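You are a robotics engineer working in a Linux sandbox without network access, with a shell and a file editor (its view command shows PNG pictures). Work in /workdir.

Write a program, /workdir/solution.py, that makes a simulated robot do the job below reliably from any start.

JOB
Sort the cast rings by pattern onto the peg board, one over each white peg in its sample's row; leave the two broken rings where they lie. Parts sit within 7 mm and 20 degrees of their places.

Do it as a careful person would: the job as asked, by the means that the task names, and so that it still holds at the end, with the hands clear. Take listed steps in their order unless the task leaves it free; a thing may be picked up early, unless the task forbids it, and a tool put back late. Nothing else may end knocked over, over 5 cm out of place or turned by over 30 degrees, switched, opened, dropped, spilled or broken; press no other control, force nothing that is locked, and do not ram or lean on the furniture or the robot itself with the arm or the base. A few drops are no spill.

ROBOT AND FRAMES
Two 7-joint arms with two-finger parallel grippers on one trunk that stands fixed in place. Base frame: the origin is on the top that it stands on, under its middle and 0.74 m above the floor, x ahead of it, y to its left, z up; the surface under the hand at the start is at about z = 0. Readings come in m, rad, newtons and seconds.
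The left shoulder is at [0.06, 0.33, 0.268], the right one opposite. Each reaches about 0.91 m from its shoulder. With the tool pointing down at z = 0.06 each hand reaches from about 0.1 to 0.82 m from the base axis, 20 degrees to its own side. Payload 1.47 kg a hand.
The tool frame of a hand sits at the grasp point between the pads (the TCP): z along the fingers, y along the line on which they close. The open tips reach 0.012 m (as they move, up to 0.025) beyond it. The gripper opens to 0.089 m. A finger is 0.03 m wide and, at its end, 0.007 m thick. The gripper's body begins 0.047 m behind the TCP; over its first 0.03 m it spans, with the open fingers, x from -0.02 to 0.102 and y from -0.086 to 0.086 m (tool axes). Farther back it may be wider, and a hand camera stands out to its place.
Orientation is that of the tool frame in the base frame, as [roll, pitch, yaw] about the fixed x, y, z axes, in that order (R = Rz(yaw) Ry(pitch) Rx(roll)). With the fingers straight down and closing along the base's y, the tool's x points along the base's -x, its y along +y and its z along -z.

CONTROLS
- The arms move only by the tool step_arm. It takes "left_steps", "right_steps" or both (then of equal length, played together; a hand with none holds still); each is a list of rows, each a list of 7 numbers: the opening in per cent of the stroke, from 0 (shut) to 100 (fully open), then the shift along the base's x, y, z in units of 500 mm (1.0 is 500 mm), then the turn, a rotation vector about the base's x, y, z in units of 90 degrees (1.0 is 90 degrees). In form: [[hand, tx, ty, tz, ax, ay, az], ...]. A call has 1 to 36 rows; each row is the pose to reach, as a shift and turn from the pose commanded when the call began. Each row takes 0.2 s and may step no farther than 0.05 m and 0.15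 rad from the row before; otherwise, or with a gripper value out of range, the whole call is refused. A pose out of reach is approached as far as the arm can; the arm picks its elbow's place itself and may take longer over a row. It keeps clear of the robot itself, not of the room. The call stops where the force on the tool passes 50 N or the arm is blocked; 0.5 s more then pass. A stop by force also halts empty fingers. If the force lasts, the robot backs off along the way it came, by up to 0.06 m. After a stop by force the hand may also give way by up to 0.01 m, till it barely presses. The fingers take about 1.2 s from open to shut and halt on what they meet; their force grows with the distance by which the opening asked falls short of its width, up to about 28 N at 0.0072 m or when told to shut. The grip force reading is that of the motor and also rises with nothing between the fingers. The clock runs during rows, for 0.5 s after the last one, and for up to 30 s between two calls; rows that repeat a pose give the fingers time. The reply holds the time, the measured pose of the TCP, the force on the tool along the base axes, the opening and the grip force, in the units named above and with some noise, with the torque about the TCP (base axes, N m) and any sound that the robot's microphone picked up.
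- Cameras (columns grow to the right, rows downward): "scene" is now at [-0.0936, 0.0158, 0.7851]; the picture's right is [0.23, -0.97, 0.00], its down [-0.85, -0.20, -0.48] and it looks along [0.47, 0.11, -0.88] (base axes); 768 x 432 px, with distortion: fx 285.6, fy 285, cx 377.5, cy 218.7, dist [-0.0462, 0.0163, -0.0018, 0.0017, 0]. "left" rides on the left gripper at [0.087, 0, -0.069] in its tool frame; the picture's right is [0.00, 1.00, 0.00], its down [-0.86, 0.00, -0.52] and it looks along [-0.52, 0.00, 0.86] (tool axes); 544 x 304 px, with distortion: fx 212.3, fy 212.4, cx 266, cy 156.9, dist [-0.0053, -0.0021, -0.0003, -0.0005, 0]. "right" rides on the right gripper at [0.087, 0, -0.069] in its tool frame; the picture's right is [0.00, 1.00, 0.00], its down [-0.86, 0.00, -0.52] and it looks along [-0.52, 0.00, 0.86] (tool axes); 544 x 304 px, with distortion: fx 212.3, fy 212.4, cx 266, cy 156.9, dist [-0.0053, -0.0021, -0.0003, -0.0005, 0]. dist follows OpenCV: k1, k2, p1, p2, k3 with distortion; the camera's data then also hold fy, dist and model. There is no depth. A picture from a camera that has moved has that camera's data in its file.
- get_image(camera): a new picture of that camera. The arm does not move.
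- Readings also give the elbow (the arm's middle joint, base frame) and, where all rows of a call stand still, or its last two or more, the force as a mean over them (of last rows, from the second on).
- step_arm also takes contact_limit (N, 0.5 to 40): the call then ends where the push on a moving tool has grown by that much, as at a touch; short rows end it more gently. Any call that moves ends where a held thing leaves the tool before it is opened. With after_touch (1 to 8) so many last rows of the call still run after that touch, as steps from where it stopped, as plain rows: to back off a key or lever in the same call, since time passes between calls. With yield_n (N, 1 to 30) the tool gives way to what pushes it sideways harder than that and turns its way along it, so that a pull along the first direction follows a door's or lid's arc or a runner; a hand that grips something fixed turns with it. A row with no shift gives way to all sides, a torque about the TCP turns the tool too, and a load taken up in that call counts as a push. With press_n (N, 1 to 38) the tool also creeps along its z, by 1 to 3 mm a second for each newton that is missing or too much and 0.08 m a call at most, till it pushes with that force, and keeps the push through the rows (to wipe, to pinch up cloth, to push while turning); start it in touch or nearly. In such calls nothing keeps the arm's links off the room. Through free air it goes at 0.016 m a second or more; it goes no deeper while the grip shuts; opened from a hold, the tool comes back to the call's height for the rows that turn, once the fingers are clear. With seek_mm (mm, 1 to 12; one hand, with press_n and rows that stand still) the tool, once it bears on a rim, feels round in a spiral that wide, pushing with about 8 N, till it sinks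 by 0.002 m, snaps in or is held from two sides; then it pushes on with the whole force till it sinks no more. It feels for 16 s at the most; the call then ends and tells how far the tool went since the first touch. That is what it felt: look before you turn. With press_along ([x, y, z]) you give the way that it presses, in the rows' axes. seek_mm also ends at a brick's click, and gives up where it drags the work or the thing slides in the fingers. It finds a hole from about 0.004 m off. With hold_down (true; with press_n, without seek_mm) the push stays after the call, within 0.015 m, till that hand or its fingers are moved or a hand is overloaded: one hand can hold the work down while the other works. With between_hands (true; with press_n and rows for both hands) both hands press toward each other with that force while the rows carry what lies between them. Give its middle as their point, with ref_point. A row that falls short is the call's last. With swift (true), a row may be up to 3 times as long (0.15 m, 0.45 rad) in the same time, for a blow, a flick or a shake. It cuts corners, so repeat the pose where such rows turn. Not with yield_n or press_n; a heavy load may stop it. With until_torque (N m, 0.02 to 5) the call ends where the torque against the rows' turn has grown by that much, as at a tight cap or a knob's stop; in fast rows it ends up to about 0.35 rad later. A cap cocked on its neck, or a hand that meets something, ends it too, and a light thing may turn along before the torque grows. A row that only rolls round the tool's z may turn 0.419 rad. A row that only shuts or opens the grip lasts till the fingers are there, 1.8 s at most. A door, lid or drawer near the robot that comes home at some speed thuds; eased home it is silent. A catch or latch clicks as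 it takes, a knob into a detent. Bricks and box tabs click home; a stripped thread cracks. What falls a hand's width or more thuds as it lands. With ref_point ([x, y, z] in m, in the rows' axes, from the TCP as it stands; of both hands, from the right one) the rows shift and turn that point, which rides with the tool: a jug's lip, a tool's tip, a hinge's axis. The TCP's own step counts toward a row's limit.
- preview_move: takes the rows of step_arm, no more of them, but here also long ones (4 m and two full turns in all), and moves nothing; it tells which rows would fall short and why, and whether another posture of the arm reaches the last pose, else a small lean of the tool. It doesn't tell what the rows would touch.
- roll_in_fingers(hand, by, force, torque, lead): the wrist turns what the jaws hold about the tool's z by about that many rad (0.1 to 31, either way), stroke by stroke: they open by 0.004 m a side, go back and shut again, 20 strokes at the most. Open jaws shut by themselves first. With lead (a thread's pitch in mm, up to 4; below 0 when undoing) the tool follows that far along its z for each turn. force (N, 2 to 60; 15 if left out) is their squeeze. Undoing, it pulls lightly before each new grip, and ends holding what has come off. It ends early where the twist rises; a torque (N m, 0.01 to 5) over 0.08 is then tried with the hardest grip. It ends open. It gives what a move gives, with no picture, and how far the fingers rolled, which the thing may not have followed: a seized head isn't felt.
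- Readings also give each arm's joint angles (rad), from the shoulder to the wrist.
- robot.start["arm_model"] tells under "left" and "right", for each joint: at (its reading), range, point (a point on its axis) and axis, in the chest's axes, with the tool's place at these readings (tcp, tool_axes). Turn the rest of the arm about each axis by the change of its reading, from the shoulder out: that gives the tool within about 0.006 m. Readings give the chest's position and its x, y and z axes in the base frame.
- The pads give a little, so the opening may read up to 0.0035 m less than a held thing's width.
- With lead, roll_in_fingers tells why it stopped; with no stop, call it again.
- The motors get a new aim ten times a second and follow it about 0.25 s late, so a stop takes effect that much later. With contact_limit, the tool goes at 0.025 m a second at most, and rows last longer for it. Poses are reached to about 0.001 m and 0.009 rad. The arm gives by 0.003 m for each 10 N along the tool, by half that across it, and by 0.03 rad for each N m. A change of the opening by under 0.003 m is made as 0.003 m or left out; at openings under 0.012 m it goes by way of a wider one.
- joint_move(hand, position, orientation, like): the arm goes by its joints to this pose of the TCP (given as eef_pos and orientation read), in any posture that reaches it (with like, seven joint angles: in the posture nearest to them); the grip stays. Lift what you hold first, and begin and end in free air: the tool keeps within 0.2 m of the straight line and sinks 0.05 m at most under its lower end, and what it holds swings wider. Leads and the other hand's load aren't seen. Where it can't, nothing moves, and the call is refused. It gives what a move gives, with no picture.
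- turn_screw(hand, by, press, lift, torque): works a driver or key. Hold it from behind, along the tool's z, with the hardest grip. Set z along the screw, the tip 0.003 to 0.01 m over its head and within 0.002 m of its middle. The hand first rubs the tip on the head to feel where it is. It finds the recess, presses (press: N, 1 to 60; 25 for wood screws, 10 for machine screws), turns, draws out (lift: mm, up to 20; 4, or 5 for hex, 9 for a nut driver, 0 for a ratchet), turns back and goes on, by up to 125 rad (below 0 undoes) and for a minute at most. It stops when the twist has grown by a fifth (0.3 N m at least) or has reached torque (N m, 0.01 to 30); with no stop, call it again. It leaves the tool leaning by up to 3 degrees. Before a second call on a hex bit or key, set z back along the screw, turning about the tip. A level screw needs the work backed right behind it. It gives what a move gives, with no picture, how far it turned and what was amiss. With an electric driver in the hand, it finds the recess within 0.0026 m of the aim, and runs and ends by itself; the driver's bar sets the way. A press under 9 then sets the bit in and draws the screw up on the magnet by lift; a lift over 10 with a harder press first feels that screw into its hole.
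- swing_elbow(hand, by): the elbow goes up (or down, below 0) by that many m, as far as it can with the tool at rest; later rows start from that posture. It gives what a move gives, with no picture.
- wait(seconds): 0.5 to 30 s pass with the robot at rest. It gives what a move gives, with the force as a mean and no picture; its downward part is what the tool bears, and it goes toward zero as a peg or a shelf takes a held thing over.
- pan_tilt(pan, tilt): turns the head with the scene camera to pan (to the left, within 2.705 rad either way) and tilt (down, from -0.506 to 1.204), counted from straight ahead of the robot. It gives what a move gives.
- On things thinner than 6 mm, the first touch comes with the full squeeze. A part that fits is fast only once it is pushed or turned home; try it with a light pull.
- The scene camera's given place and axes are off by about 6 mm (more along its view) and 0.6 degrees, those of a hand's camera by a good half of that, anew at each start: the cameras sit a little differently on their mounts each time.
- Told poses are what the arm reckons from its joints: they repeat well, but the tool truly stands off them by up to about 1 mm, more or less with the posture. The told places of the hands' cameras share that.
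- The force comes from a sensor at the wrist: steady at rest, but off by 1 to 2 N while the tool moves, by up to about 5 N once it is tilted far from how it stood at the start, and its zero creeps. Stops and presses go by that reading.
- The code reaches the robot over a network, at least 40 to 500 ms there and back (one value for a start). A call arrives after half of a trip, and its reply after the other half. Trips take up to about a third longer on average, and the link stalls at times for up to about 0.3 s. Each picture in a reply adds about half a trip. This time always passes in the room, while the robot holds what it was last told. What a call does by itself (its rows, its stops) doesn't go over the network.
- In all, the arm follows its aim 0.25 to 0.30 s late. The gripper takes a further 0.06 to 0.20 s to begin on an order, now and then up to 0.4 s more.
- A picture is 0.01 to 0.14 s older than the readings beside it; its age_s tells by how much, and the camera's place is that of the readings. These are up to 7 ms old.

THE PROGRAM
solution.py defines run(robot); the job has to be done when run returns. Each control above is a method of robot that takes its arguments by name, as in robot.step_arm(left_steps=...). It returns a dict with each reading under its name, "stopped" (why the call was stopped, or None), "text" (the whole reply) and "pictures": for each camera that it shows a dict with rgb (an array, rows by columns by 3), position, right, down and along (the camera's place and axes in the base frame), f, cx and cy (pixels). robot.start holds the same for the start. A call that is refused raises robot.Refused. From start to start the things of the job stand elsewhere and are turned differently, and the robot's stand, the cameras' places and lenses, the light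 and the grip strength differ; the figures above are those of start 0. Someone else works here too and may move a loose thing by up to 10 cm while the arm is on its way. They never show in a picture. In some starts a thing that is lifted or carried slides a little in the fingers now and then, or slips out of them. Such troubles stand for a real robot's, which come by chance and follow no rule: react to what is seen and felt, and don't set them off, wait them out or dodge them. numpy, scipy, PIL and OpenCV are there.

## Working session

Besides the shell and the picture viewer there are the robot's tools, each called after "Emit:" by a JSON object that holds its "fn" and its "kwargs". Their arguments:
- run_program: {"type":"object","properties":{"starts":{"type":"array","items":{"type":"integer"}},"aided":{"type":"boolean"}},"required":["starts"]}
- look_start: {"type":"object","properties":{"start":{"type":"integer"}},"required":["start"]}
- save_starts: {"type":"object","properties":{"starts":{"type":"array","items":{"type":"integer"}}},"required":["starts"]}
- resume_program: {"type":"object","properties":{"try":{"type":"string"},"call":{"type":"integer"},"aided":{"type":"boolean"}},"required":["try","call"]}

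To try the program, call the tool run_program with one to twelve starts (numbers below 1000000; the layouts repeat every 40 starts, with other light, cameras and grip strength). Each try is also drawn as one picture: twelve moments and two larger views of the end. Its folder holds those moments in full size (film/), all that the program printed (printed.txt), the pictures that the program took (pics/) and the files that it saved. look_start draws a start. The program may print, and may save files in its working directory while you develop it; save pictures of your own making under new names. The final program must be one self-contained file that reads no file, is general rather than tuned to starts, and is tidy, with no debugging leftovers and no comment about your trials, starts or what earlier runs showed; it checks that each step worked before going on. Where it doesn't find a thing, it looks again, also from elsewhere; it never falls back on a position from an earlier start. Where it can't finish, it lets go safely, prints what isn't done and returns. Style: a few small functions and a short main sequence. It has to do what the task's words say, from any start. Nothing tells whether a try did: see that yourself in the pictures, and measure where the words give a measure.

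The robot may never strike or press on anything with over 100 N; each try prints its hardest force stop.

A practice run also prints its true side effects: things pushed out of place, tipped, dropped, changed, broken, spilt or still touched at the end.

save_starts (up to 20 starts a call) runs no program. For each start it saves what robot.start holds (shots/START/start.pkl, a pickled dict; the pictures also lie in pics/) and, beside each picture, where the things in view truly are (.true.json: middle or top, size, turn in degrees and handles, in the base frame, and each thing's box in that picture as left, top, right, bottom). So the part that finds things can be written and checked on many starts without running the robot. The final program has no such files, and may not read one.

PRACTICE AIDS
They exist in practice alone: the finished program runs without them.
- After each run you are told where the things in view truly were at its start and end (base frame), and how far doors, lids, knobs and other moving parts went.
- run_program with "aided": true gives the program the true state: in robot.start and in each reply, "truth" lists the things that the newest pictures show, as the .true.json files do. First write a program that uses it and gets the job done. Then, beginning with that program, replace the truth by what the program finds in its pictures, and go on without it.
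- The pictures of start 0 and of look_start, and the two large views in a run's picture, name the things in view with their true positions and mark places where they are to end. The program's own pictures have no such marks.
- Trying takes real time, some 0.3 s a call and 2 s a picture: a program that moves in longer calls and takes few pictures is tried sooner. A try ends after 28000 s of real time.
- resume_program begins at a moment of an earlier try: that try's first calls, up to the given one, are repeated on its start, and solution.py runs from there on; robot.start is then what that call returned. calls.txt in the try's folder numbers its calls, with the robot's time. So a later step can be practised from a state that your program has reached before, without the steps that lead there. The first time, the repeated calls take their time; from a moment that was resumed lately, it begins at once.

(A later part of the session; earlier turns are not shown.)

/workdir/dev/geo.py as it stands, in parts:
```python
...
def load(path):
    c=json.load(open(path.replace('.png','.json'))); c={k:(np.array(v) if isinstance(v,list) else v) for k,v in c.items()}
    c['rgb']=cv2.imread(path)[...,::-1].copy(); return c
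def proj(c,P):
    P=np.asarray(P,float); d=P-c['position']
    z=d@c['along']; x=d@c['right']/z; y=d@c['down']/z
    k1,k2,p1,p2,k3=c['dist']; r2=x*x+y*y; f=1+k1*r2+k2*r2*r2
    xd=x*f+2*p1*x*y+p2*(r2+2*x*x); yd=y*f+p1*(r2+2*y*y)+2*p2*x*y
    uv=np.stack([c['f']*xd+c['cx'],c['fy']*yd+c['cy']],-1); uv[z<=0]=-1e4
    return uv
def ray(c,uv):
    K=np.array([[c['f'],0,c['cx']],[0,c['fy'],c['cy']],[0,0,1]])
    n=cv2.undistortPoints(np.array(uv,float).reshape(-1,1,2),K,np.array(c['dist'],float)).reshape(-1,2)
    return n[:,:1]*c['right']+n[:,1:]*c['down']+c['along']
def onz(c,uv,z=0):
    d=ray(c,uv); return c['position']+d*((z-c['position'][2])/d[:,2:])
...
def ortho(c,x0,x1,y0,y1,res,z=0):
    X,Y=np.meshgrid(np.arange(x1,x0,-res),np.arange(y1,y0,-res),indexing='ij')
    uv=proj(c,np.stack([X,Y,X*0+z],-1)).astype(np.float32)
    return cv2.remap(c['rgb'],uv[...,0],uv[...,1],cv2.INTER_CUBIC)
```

View /workdir/dev/v1.png

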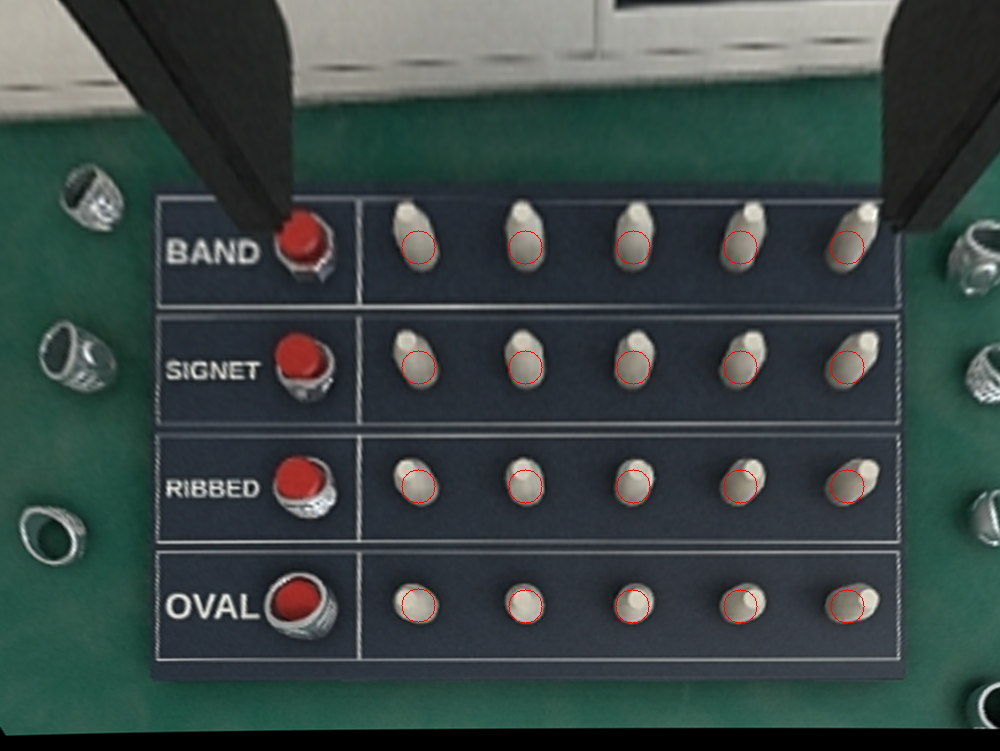

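```bash
cd /workdir; cat >> dev/geo.py <<'E'
from scipy.spatial.transform import Rotation as Rot
from scipy.ndimage import map_coordinates
def corr(c,e):
    A=np.array([c['right'],c['down'],c['along']]); B=Rot.from_rotvec(e[3:6]).as_matrix()@A
    return dict(c,position=c['position']+e[:3]@A,right=B[0],down=B[1],along=B[2])
def samp(img,uv,order=1): return map_coordinates(img,[uv[...,1],uv[...,0]],order=order,cval=0,prefilter=False)
E
cat > dev/a.py <<'E'
import sys,glob; sys.path.insert(0,'dev')
from geo import *
from scipy.optimize import minimize
np.set_printoptions(precision=2,suppress=True,linewidth=200)
fs=[f'runs/006_start0/pics/{n:03d}_right.png' for n in (47,51,54,58,62,65)]+[f'runs/003_start0/pics/{n:03d}_right.png' for n in (2,4,6,9,11,13)]+[f'runs/005_start0/pics/{n:03d}_right.png' for n in (5,8)]
V=[load(f) for f in fs]
TH=[np.minimum(cv2.morphologyEx(c['rgb'].min(2),cv2.MORPH_TOPHAT,np.ones((7,7),np.uint8)),120).astype(np.float32) for c in V]
def lines(b):
    x,y,a,z,pitch,w,l,d,r=b; P=[]
    for i in range(4):
        u=(i-1.5)*pitch
        for s in (-w,w): P+= [np.c_[np.full(60,u+s),np.linspace(r,l,60)]]
        for v in (l,d,r): P+=[np.c_[u+np.linspace(-w,w,20),np.full(20,v)]]
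    P=np.vstack(P); return np.c_[x+P[:,0]*np.cos(a)-P[:,1]*np.sin(a),y+P[:,0]*np.sin(a)+P[:,1]*np.cos(a),np.full(len(P),z)]
sc=np.array([1,1,1,5,5,5,1,1,5,1,.5,1,1,1,1])*1e-3
x=np.r_[.0015,0,0,0,-.005,0,.379,0,0,.012,.048,.022,.137,.056,-.16]/sc
for s in (5,2.5,1.2):
    I=[cv2.GaussianBlur(t,(0,0),s) for t in TH]
    def f(x):
        x=x*sc; P=lines(np.r_[x[6],0,x[8:]]); return -sum(samp(i,proj(corr(c,x),P),3).mean() for i,c in zip(I,V))
    def g(x):
        if s==5: x=x.copy(); x[10]=96;x[11]=22
        return f(x)
    x=minimize(g,x,method='BFGS',options=dict(eps=.02,maxiter=60)).x; print(s,x*sc*1000,f(x))
x=x*sc; np.save('dev/cal0r.npy',x)
ims=[]
for n,z in ((2,x[9]),(2,.02),(2,.032),(4,x[9]),(4,.02),(4,.032)):
    o=ortho(corr(V[n],x),.27,.49,-.17,.17,.0006,z)[...,::-1].copy()
    for i in range(4):
        for j in range(6): cv2.circle(o,(int((.17+.0532-(j-2)*.043-(j==5)*.002)/.0006),int((.49-x[6]-(i-1.5)*.048)/.0006)),2,(255,0,0),-1)
    ims.append(o)
cv2.imwrite('dev/v1.png',np.vstack([np.hstack(ims[:3]),np.hstack(ims[3:])]))
E
time python3 dev/a.py
```

```text
5 [   0.63    1.7     0.62   11.44   -5.8   -15.4   379.48    0.    -11.62   12.96   48.     22.    136.58   59.21 -160.1 ] -148.27753
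2.5 [   1.36    2.35    2.      8.42   -5.08   -5.64  380.54    0.    -10.73   13.66   47.19   23.59  136.55   58.64 -161.18] -208.31784
1.2 [  -0.61    0.75    1.74    8.59   -8.63    0.01  379.71    0.     -0.43   14.26   47.6    23.71  132.63   56.63 -162.02] -278.31622
real	0m7.353s
user	0m7.410s
sys	0m0.112s
```

View /workdir/dev/v1.png

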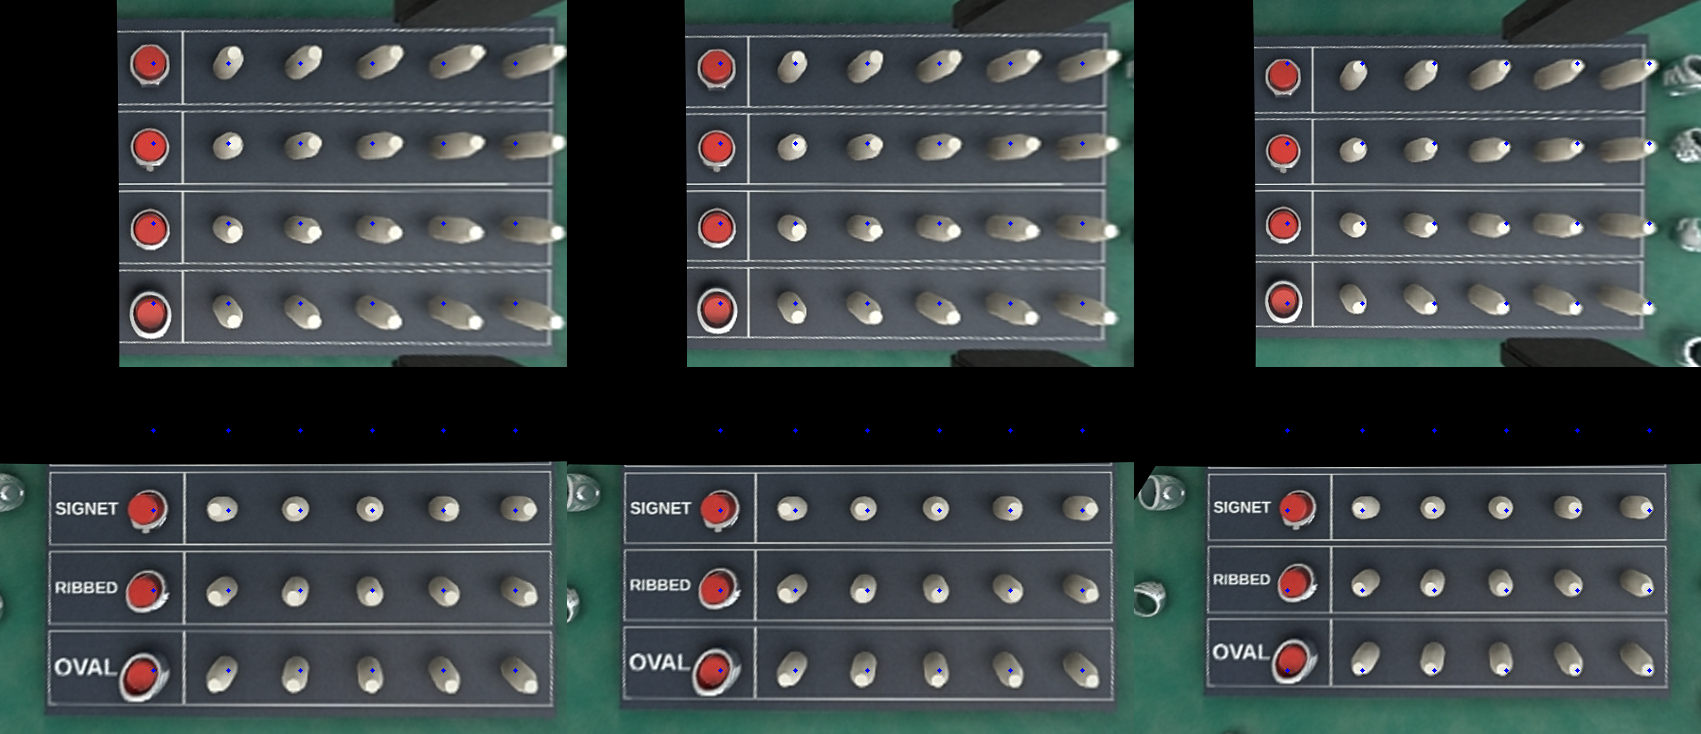

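```bash
cd /workdir; cat > dev/a.py <<'E'
import sys,glob; sys.path.insert(0,'dev')
from geo import *
from scipy.optimize import least_squares
np.set_printoptions(precision=2,suppress=True,linewidth=200)
fs=[f'runs/006_start0/pics/{n:03d}_right.png' for n in (47,51,54,58,62,65)]+[f'runs/003_start0/pics/{n:03d}_right.png' for n in (2,4,6,9,11,13)]+[f'runs/005_start0/pics/{n:03d}_right.png' for n in (5,8)]
V=[load(f) for f in fs]
G=[cv2.GaussianBlur(c['rgb'].min(2).astype(np.float32),(0,0),.7) for c in V]
def lines(b):
    x,y,a,z,pitch,w,l,d,r,pp,zt=b; P=[];N=[]
    for i in range(4):
        u=(i-1.5)*pitch
        for s in (-w,w): P+= [np.c_[np.full(30,u+s),np.linspace(r+.003,l-.003,30)]]; N+=[[1,0,0]]*30
        for v in (l,d,r): P+=[np.c_[u+np.linspace(-w,w,10)*.85,np.full(10,v)]]; N+=[[0,1,0]]*10
    P=np.vstack(P); T=np.array([((i-1.5)*pitch,(j-2)*pp) for i in range(4) for j in range(5)])
    W=lambda P,z:np.c_[x+P[:,0]*np.cos(a)-P[:,1]*np.sin(a),y+P[:,0]*np.sin(a)+P[:,1]*np.cos(a),np.full(len(P),z)]
    return W(P,z),np.array(N,float),W(T,zt)
x=np.r_[.0015,0,0,0,-.0056,.0015,.3792,-.0532,0,.012,.048,.022,.189,.109,-.108,.043,.032]
for it in range(6):
    P,N,T=lines(x[6:]); obs=[]; tips=[]
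    for c,g in zip(V,G):
        cc=corr(c,x); o=np.linspace(-.002,.002,21)*(1.5 if it<2 else 1)
        pr=samp(g,proj(cc,P[:,None]+o[None,:,None]*N[:,None]),3); k=pr.argmax(1)
        ok=(k>0)&(k<20)&(pr.max(1)-np.maximum(pr[:,0],pr[:,-1])>12)&(pr.min(1)>5)
        i=np.where(ok)[0]; k=k[i]; a,b,d=pr[i,k-1],pr[i,k],pr[i,k+1]
        obs.append((i,proj(cc,P[i]+N[i]*(o[k]+(o[1]-o[0])*.5*(a-d)/(a-2*b+d))[:,None])))
        gr=np.stack(np.meshgrid(np.arange(-40,41),np.arange(-40,41),indexing='ij'),-1)*.00025; tt=[]
        for j,t in enumerate(T):
            p=samp(g,proj(cc,t+np.dstack([gr,gr[...,0]*0])))
            if p.min()<5 or p.max()<120: continue
            ker=(np.hypot(*gr[26:55,26:55].T)<.003).astype(np.float32); s=cv2.filter2D(p,-1,ker)[16:65,16:65]
            m=np.unravel_index(s.argmax(),s.shape)
            if min(m)>0 and max(m)<48: tt.append((j,proj(cc,(t+[*gr[m[0]+16,m[1]+16],0])[None])[0]))
        tips.append(tt)
    def res(x):
        P,N,T=lines(x[6:]); out=[]
        for c,(i,uv),tt in zip(V,obs,tips):
            cc=corr(c,x)
            if len(i): out.append(((onz(cc,uv,x[9])-P[i])*N[i]).sum(1))
            if tt: out.append(.5*(onz(cc,[t[1] for t in tt],x[16])-T[[t[0] for t in tt]])[:,:2].ravel())
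        return np.concatenate(out)*1000
    r=least_squares(res,x,loss='cauchy',f_scale=.4,x_scale=.001); x=r.x
    print(x*1000,np.median(abs(r.fun)),len(r.fun))
np.save('dev/cal0r.npy',x)
P,N,T=lines(x[6:])
for c,(i,uv),tt in zip(V,obs,tips):
    cc=corr(c,x); e=(onz(cc,uv,x[9])-P[i])*N[i]*1000
    print(len(i),[round(np.median(e[N[i][:,k]>0,k]),2) for k in (0,1)], np.median(onz(cc,[t[1] for t in tt],x[16])-T[[t[0] for t in tt]],0)*1000 if tt else '')
c=corr(V[12],x); cv2.imwrite('dev/v2.png',np.hstack([cv2.resize(V[12]['rgb'][...,::-1],None,fx=1.5,fy=1.5),cv2.resize(cv2.imread('runs/006_start0/pics/076_right.png'),None,fx=1.5,fy=1.5)]))
E
time python3 dev/a.py 2>&1 | grep -v Warn
```

```text
  return _methods._mean(a, axis=axis, dtype=dtype,
  ret = ret.dtype.type(ret / rcount)
[   2.25   -1.23    2.18    3.88   -3.57    3.48  379.75  -53.59    1.06   12.28   47.91   21.89  188.4   107.55 -107.67   44.41   25.07] 0.17263311143189686 1573
[   2.33   -1.3     2.29    4.27   -3.25    3.59  379.75  -53.45    1.03   12.56   47.83   21.83  188.27  107.04 -107.65   44.21   25.48] 0.1574241331094295 1685
[   2.34   -1.23    2.25    3.96   -3.2     3.44  379.75  -53.46    0.92   12.58   47.84   21.82  188.48  107.01 -107.67   44.21   25.5 ] 0.15527171990964428 1744
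[   2.34   -1.23    2.25    3.94   -3.21    3.45  379.75  -53.46    0.93   12.57   47.84   21.82  188.46  107.   -107.68   44.22   25.49] 0.15750747557527478 1744
[   2.34   -1.23    2.25    3.94   -3.21    3.45  379.75  -53.46    0.93   12.57   47.84   21.82  188.46  107.   -107.68   44.21   25.49] 0.1571973035976726 1744
[   2.34   -1.23    2.25    3.93   -3.2     3.45  379.75  -53.46    0.93   12.57   47.84   21.82  188.46  107.   -107.67   44.21   25.5 ] 0.15725389774848275 1744
110 [np.float64(-0.06), np.float64(0.05)] [-1.76 -0.   -0.  ]
98 [np.float64(-0.01), np.float64(-0.11)] [-1.75 -0.49 -0.  ]
193 [np.float64(-0.07), np.float64(0.32)] [-0.37  0.27 -0.  ]
140 [np.float64(0.07), np.float64(nan)] [-0.15  3.26 -0.  ]
123 [np.float64(-0.03), np.float64(-0.19)] [ 2.01  0.01 -0.  ]
248 [np.float64(0.02), np.float64(-0.02)] [-0.76 -0.76 -0.  ]
81 [np.float64(0.05), np.float64(-0.18)] [-3.   -0.49  0.  ]
130 [np.float64(-0.11), np.float64(0.13)] [-1.51 -0.   -0.  ]
77 [np.float64(0.15), np.float64(0.29)] [ 0.12 -4.13 -0.  ]
52 [np.float64(0.27), np.float64(0.1)] [-2.25 -3.85 -0.  ]
61 [np.float64(-0.0), np.float64(-0.1)] [-2.38  3.5  -0.  ]
41 [np.float64(-0.09), np.float64(0.27)] [-0.24  2.75 -0.  ]
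32 [np.float64(0.03), np.float64(-52.42)] [ 0.46  0.51 -0.  ]
14 [np.float64(719.78), np.float64(0.84)] [ 0.87  2.   -0.  ]
real	0m3.033s
user	0m4.394s
sys	0m0.105s
```

View /workdir/dev/v2.png

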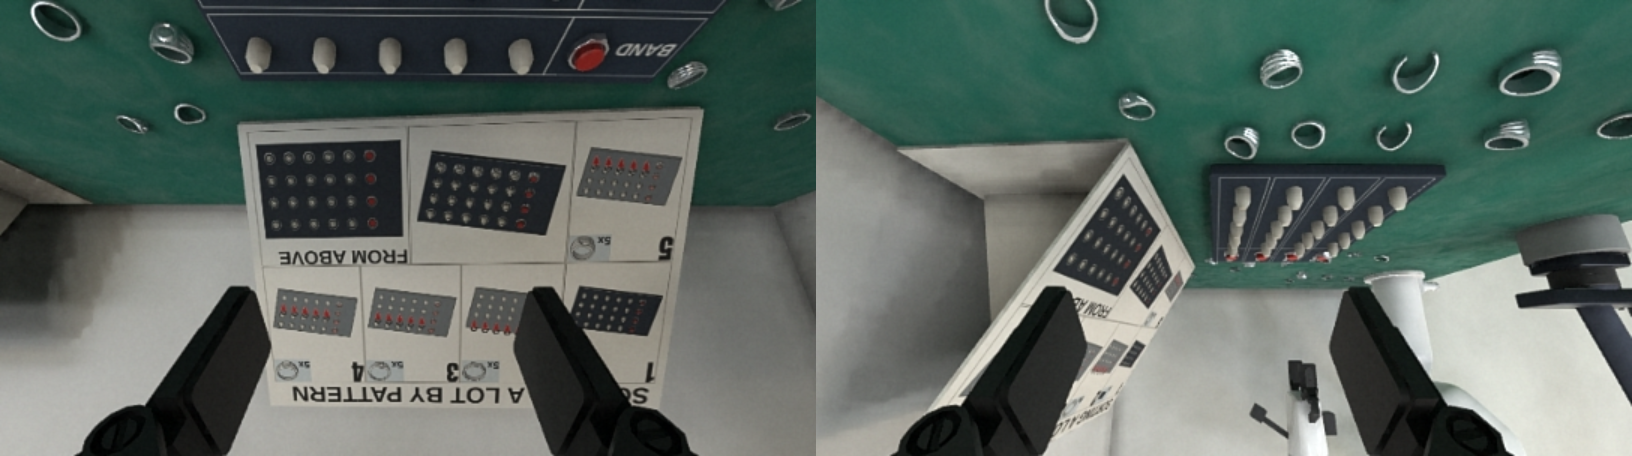

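```bash
cd /workdir; cat > dev/a.py <<'E'
import sys,glob; sys.path.insert(0,'dev')
from geo import *
np.set_printoptions(precision=3,suppress=True,linewidth=200)
x=np.load('dev/cal0r.npy')
a=corr(load('runs/005_start0/pics/005_right.png'),x); b=corr(load('runs/006_start0/pics/076_right.png'),x)
A,B=onz(a,np.array([(239,123),(702,108)])/1.5,0.002); print('foot',A,B,np.linalg.norm(A-B))
u=(B-A)/np.linalg.norm(B-A)
def onplane(c,uv,p,n):
    d=ray(c,np.array(uv)/1.5); return c['position']+d*(((p-c['position'])@n)/(d@n))[:,None]
print('top R',onplane(a,[(271,405)],A,u), 'side',onplane(b,[(312,140),(184,330),(80,148)],A,u))
print('mast',onplane(b,[(1520-816,230),(1518-816,300),(1520-816,260),(1600-816,215),(1575-816,315),(1632-816,420)],np.zeros(3),np.array([0,1,0.])))
# peg shape
ims=[]
for f,pg in (('runs/005_start0/pics/008_right.png',(3,1)),('runs/003_start0/pics/006_right.png',(3,4)),('runs/003_start0/pics/009_right.png',(2,2)),('runs/003_start0/pics/018_right.png',(3,0))):
    c=corr(load(f),x); p=np.array([x[6]+(pg[0]-1.5)*.048,x[7]+(pg[1]-2)*.043,0]); S=10
    im=cv2.resize(c['rgb'][...,::-1],None,fx=S,fy=S,interpolation=cv2.INTER_CUBIC); t=np.linspace(0,2*np.pi,60)
    for r,z in ((.007,.0125),(.007,.0245),(.0035,.0325)):
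        cv2.polylines(im,[((proj(c,p+np.c_[r*np.cos(t),r*np.sin(t),t*0+z])+.5)*S).astype(np.int32)],False,(0,0,255))
    m=((proj(c,(p+[0,0,.022])[None])[0]+.5)*S).astype(int); im=cv2.copyMakeBorder(im,300,300,300,300,0); ims.append(im[m[1]+50:m[1]+550,m[0]+80:m[0]+520])
cv2.imwrite('dev/v1.png',np.hstack(ims))
E
python3 dev/a.py
```

```text
foot [ 0.538 -0.194  0.002] [0.513 0.218 0.002] 0.4131151269901536
top R [[ 0.684 -0.185  0.26 ]] side [[ 0.546 -0.194 -0.007]
 [ 0.62  -0.189  0.138]
 [ 0.743 -0.182 -0.007]]
mast [[ 0.056  0.    -0.001]
 [ 0.088  0.     0.094]
 [ 0.069  0.     0.041]
 [-0.066  0.    -0.024]
 [ 0.019  0.     0.113]
 [-0.009  0.     0.232]]
```

View /workdir/dev/v1.png

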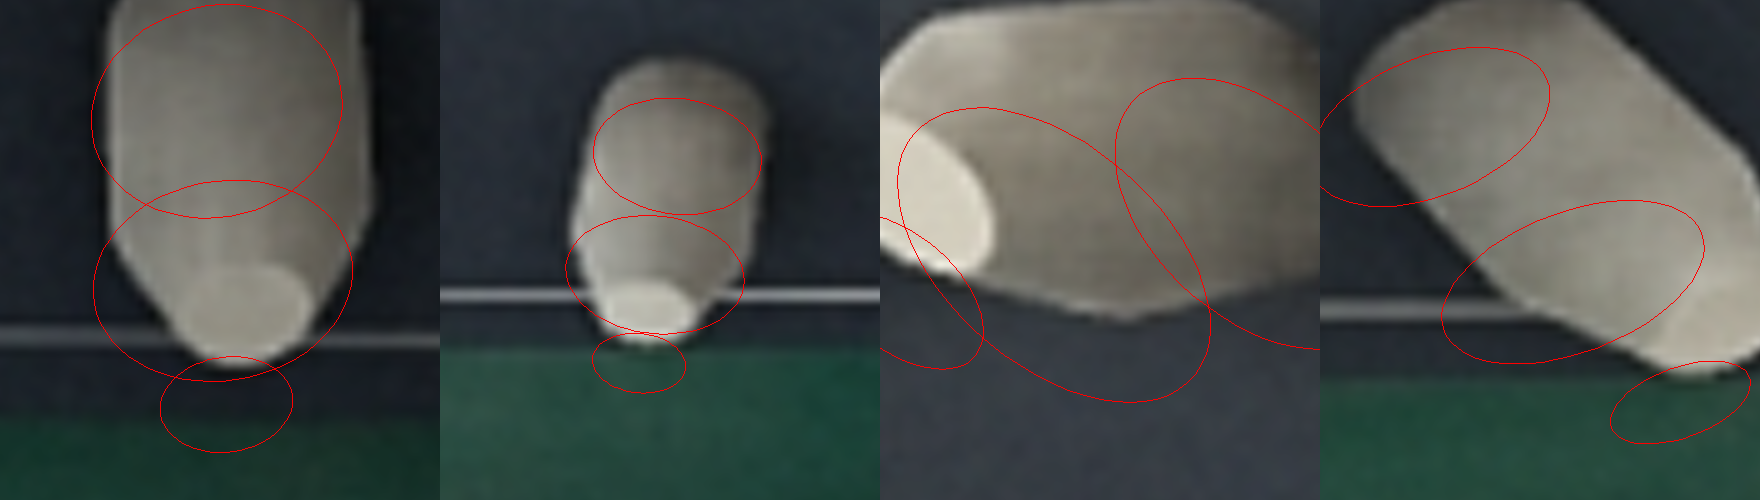

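```bash
cd /workdir; cat > dev/a.py <<'E'
import sys,glob; sys.path.insert(0,'dev')
from geo import *
from scipy.optimize import least_squares
np.set_printoptions(precision=2,suppress=True,linewidth=200)
cal=np.load('dev/cal0r.npy')
fs=[f'runs/006_start0/pics/{n:03d}_right.png' for n in (47,51,54,58,62,65)]+[f'runs/003_start0/pics/{n:03d}_right.png' for n in (2,4,6,9,11,13,18)]+[f'runs/005_start0/pics/{n:03d}_right.png' for n in (5,8)]
V=[corr(load(f),cal) for f in fs]
def pegs(b):
    i,j=np.meshgrid(np.arange(4)-1.5,np.arange(5)-2,indexing='ij'); u=i.ravel()*b[3]; v=j.ravel()*b[4]
    return np.stack([b[0]+u*np.cos(b[2])-v*np.sin(b[2]),b[1]+u*np.sin(b[2])+v*np.cos(b[2])],1)
a=np.linspace(0,2*np.pi,36,endpoint=False); circ=np.stack([np.cos(a),np.sin(a)],1)
def shape(s): return np.vstack([np.c_[circ*r,np.full(36,z)] for r,z in ((s[1],s[0]),(s[1],s[2]),(s[3],s[4]))])
x=np.r_[.378,-.053,0,.048,.043,.0125,.007,.024,.0035,.031]
for it in range(2):
  obs=[]
  for n,c in enumerate(V):
    g=c['rgb'][...,0].astype(np.float32)
    m=cv2.morphologyEx((g>70).astype(np.uint8),cv2.MORPH_OPEN,np.ones((5,5),np.uint8))
    cs,_=cv2.findContours(cv2.resize(cv2.dilate(m,np.ones((3,3),np.uint8))*g,None,fx=4,fy=4,interpolation=cv2.INTER_LINEAR).__gt__(72).astype(np.uint8),cv2.RETR_LIST,cv2.CHAIN_APPROX_NONE)
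    cs=[(k[:,0]+.5)/4-.5 for k in cs if len(k)>60]
    for i,p in enumerate(pegs(x[:5])):
        uv=proj(c,shape(x[5:])+[*p,0]); ar=cv2.contourArea(cv2.convexHull(uv.astype(np.float32)))
        if uv.min()<3 or uv[:,0].max()>540 or uv[:,1].max()>300: continue
        k=min(cs,key=lambda k:np.linalg.norm(k.mean(0)-uv.mean(0))); k32=k.astype(np.float32)
        if np.linalg.norm(k.mean(0)-uv.mean(0))<16 and .7<cv2.contourArea(k32)/ar<1.4 and cv2.contourArea(k32)>.9*cv2.contourArea(cv2.convexHull(k32)): obs.append((n,i,(k@circ[::2].T).max(0)))
  def res(x):
    P=pegs(x[:5]); S=shape(x[5:])
    return np.concatenate([(proj(V[n],S+[*P[i],0])@circ[::2].T).max(0)-h for n,i,h in obs])
  r=least_squares(res,x,loss='soft_l1',f_scale=.5,x_scale=.001); x=r.x
  print(len(obs),x*1000,np.median(abs(r.fun)))
print(cal*1000)
E
python3 dev/a.py
```

```text
163 [376.42 -53.04   2.18  48.22  43.37  11.57   7.5   21.09   3.46  30.71] 0.708370076785954
163 [376.42 -53.04   2.18  48.22  43.37  11.57   7.5   21.09   3.46  30.71] 0.708410183572795
[   2.34   -1.23    2.25    3.93   -3.2     3.45  379.75  -53.46    0.93   12.57   47.84   21.82  188.46  107.   -107.67   44.21   25.5 ]
```

```bash
cd /workdir; cat >> dev/a.py <<'E'
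V0=[load(f) for f in fs]
def res(y):
    x=y[6:]; P=pegs(x[:5]); S=shape(x[5:]); C=[corr(c,y) for c in V0]
    return np.concatenate([(proj(C[n],S+[*P[i],0])@circ[::2].T).max(0)-h for n,i,h in obs])
r=least_squares(res,np.r_[cal[:6],x],loss='soft_l1',f_scale=.5,x_scale=.001); y=r.x
print(y*1000,np.median(abs(r.fun)))
np.save('dev/cal0r.npy',y)
e=r.fun.reshape(len(obs),-1)
for n in range(len(V)):
    k=[j for j,o in enumerate(obs) if o[0]==n]
    if k: print(n,len(k),(e[k]@circ[::2]/9).mean(0),np.median(abs(e[k])).round(2))
prof=[]
for n in (0,1,2,3,4,5):
    c=corr(V0[n],y); o=ortho(c,y[6]-.11,y[6]+.11,y[7]-.13,y[7]+.21,.0002,y[11])[...,0].astype(float); o[o==0]=np.nan
    from scipy.signal import find_peaks
    a=np.nanmedian(o[:,600:1500],1); b=np.nanmedian(o[100:1000],0)
    print(n,110-.2*find_peaks(np.nan_to_num(a),prominence=25)[0],210-.2*find_peaks(np.nan_to_num(b),prominence=25)[0])
E
python3 dev/a.py 2>/dev/null
```

```text
163 [376.42 -53.04   2.18  48.22  43.37  11.57   7.5   21.09   3.46  30.71] 0.708370076785954
163 [376.42 -53.04   2.18  48.22  43.37  11.57   7.5   21.09   3.46  30.71] 0.708410183572795
[   2.34   -1.23    2.25    3.93   -3.2     3.45  379.75  -53.46    0.93   12.57   47.84   21.82  188.46  107.   -107.67   44.21   25.5 ]
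[  2.19   3.42   2.84   2.72  -3.7    1.96 379.55 -52.71  -0.17  48.01  43.01  14.53   7.23  26.14   4.05  32.88] 0.22448207569148337
0 20 [-0.02  0.01] 0.13
1 14 [ 0.14 -0.01] 0.24
2 9 [ 0.15 -0.05] 0.23
3 11 [-0.12 -0.13] 0.32
4 13 [-0.13  0.01] 0.24
5 20 [ 0.05 -0.22] 0.25
6 20 [0.14 0.07] 0.14
7 15 [-0.07  0.09] 0.19
8 10 [ 0.47 -0.2 ] 0.26
9 6 [-0.06  0.22] 0.57
10 9 [-0.12  0.08] 0.25
11 5 [ 0.05 -0.03] 0.44
12 2 [-0.18 -0.08] 0.33
13 5 [ 0.05 -0.15] 0.27
14 4 [-0.08 -0.19] 0.81
0 [ 92.4  50.   45.4   2.2  -2.6 -45.6 -50.2 -93.8] [ 192.8  134.2  111.2   88.    44.2    0.   -45.2 -108.2]
1 [ 93.4  49.8  45.8   2.   -2.2 -45.6] [ 192.6  137.2  110.8   44.    43.2   -0.6 -108.2]
2 [ 93.6  77.6  50.   45.8   1.8  -2.  -29.8 -45.6 -50.  -77.8 -93.4] [ 130.6  111.6 -107.4]
3 [ 94.   50.4  46.    2.4  -1.8 -45.4 -49.6 -93.2] [-108.8]
4 [ 50.4  46.    2.6  -1.6 -45.  -49.8 -93.4] [ 192.2  135.2  110.8 -108.8]
5 [ 93.6  50.2  45.8   2.4  -1.6 -45.4 -49.8 -93.4] [191.  140.6 109.8 -96. ]
```

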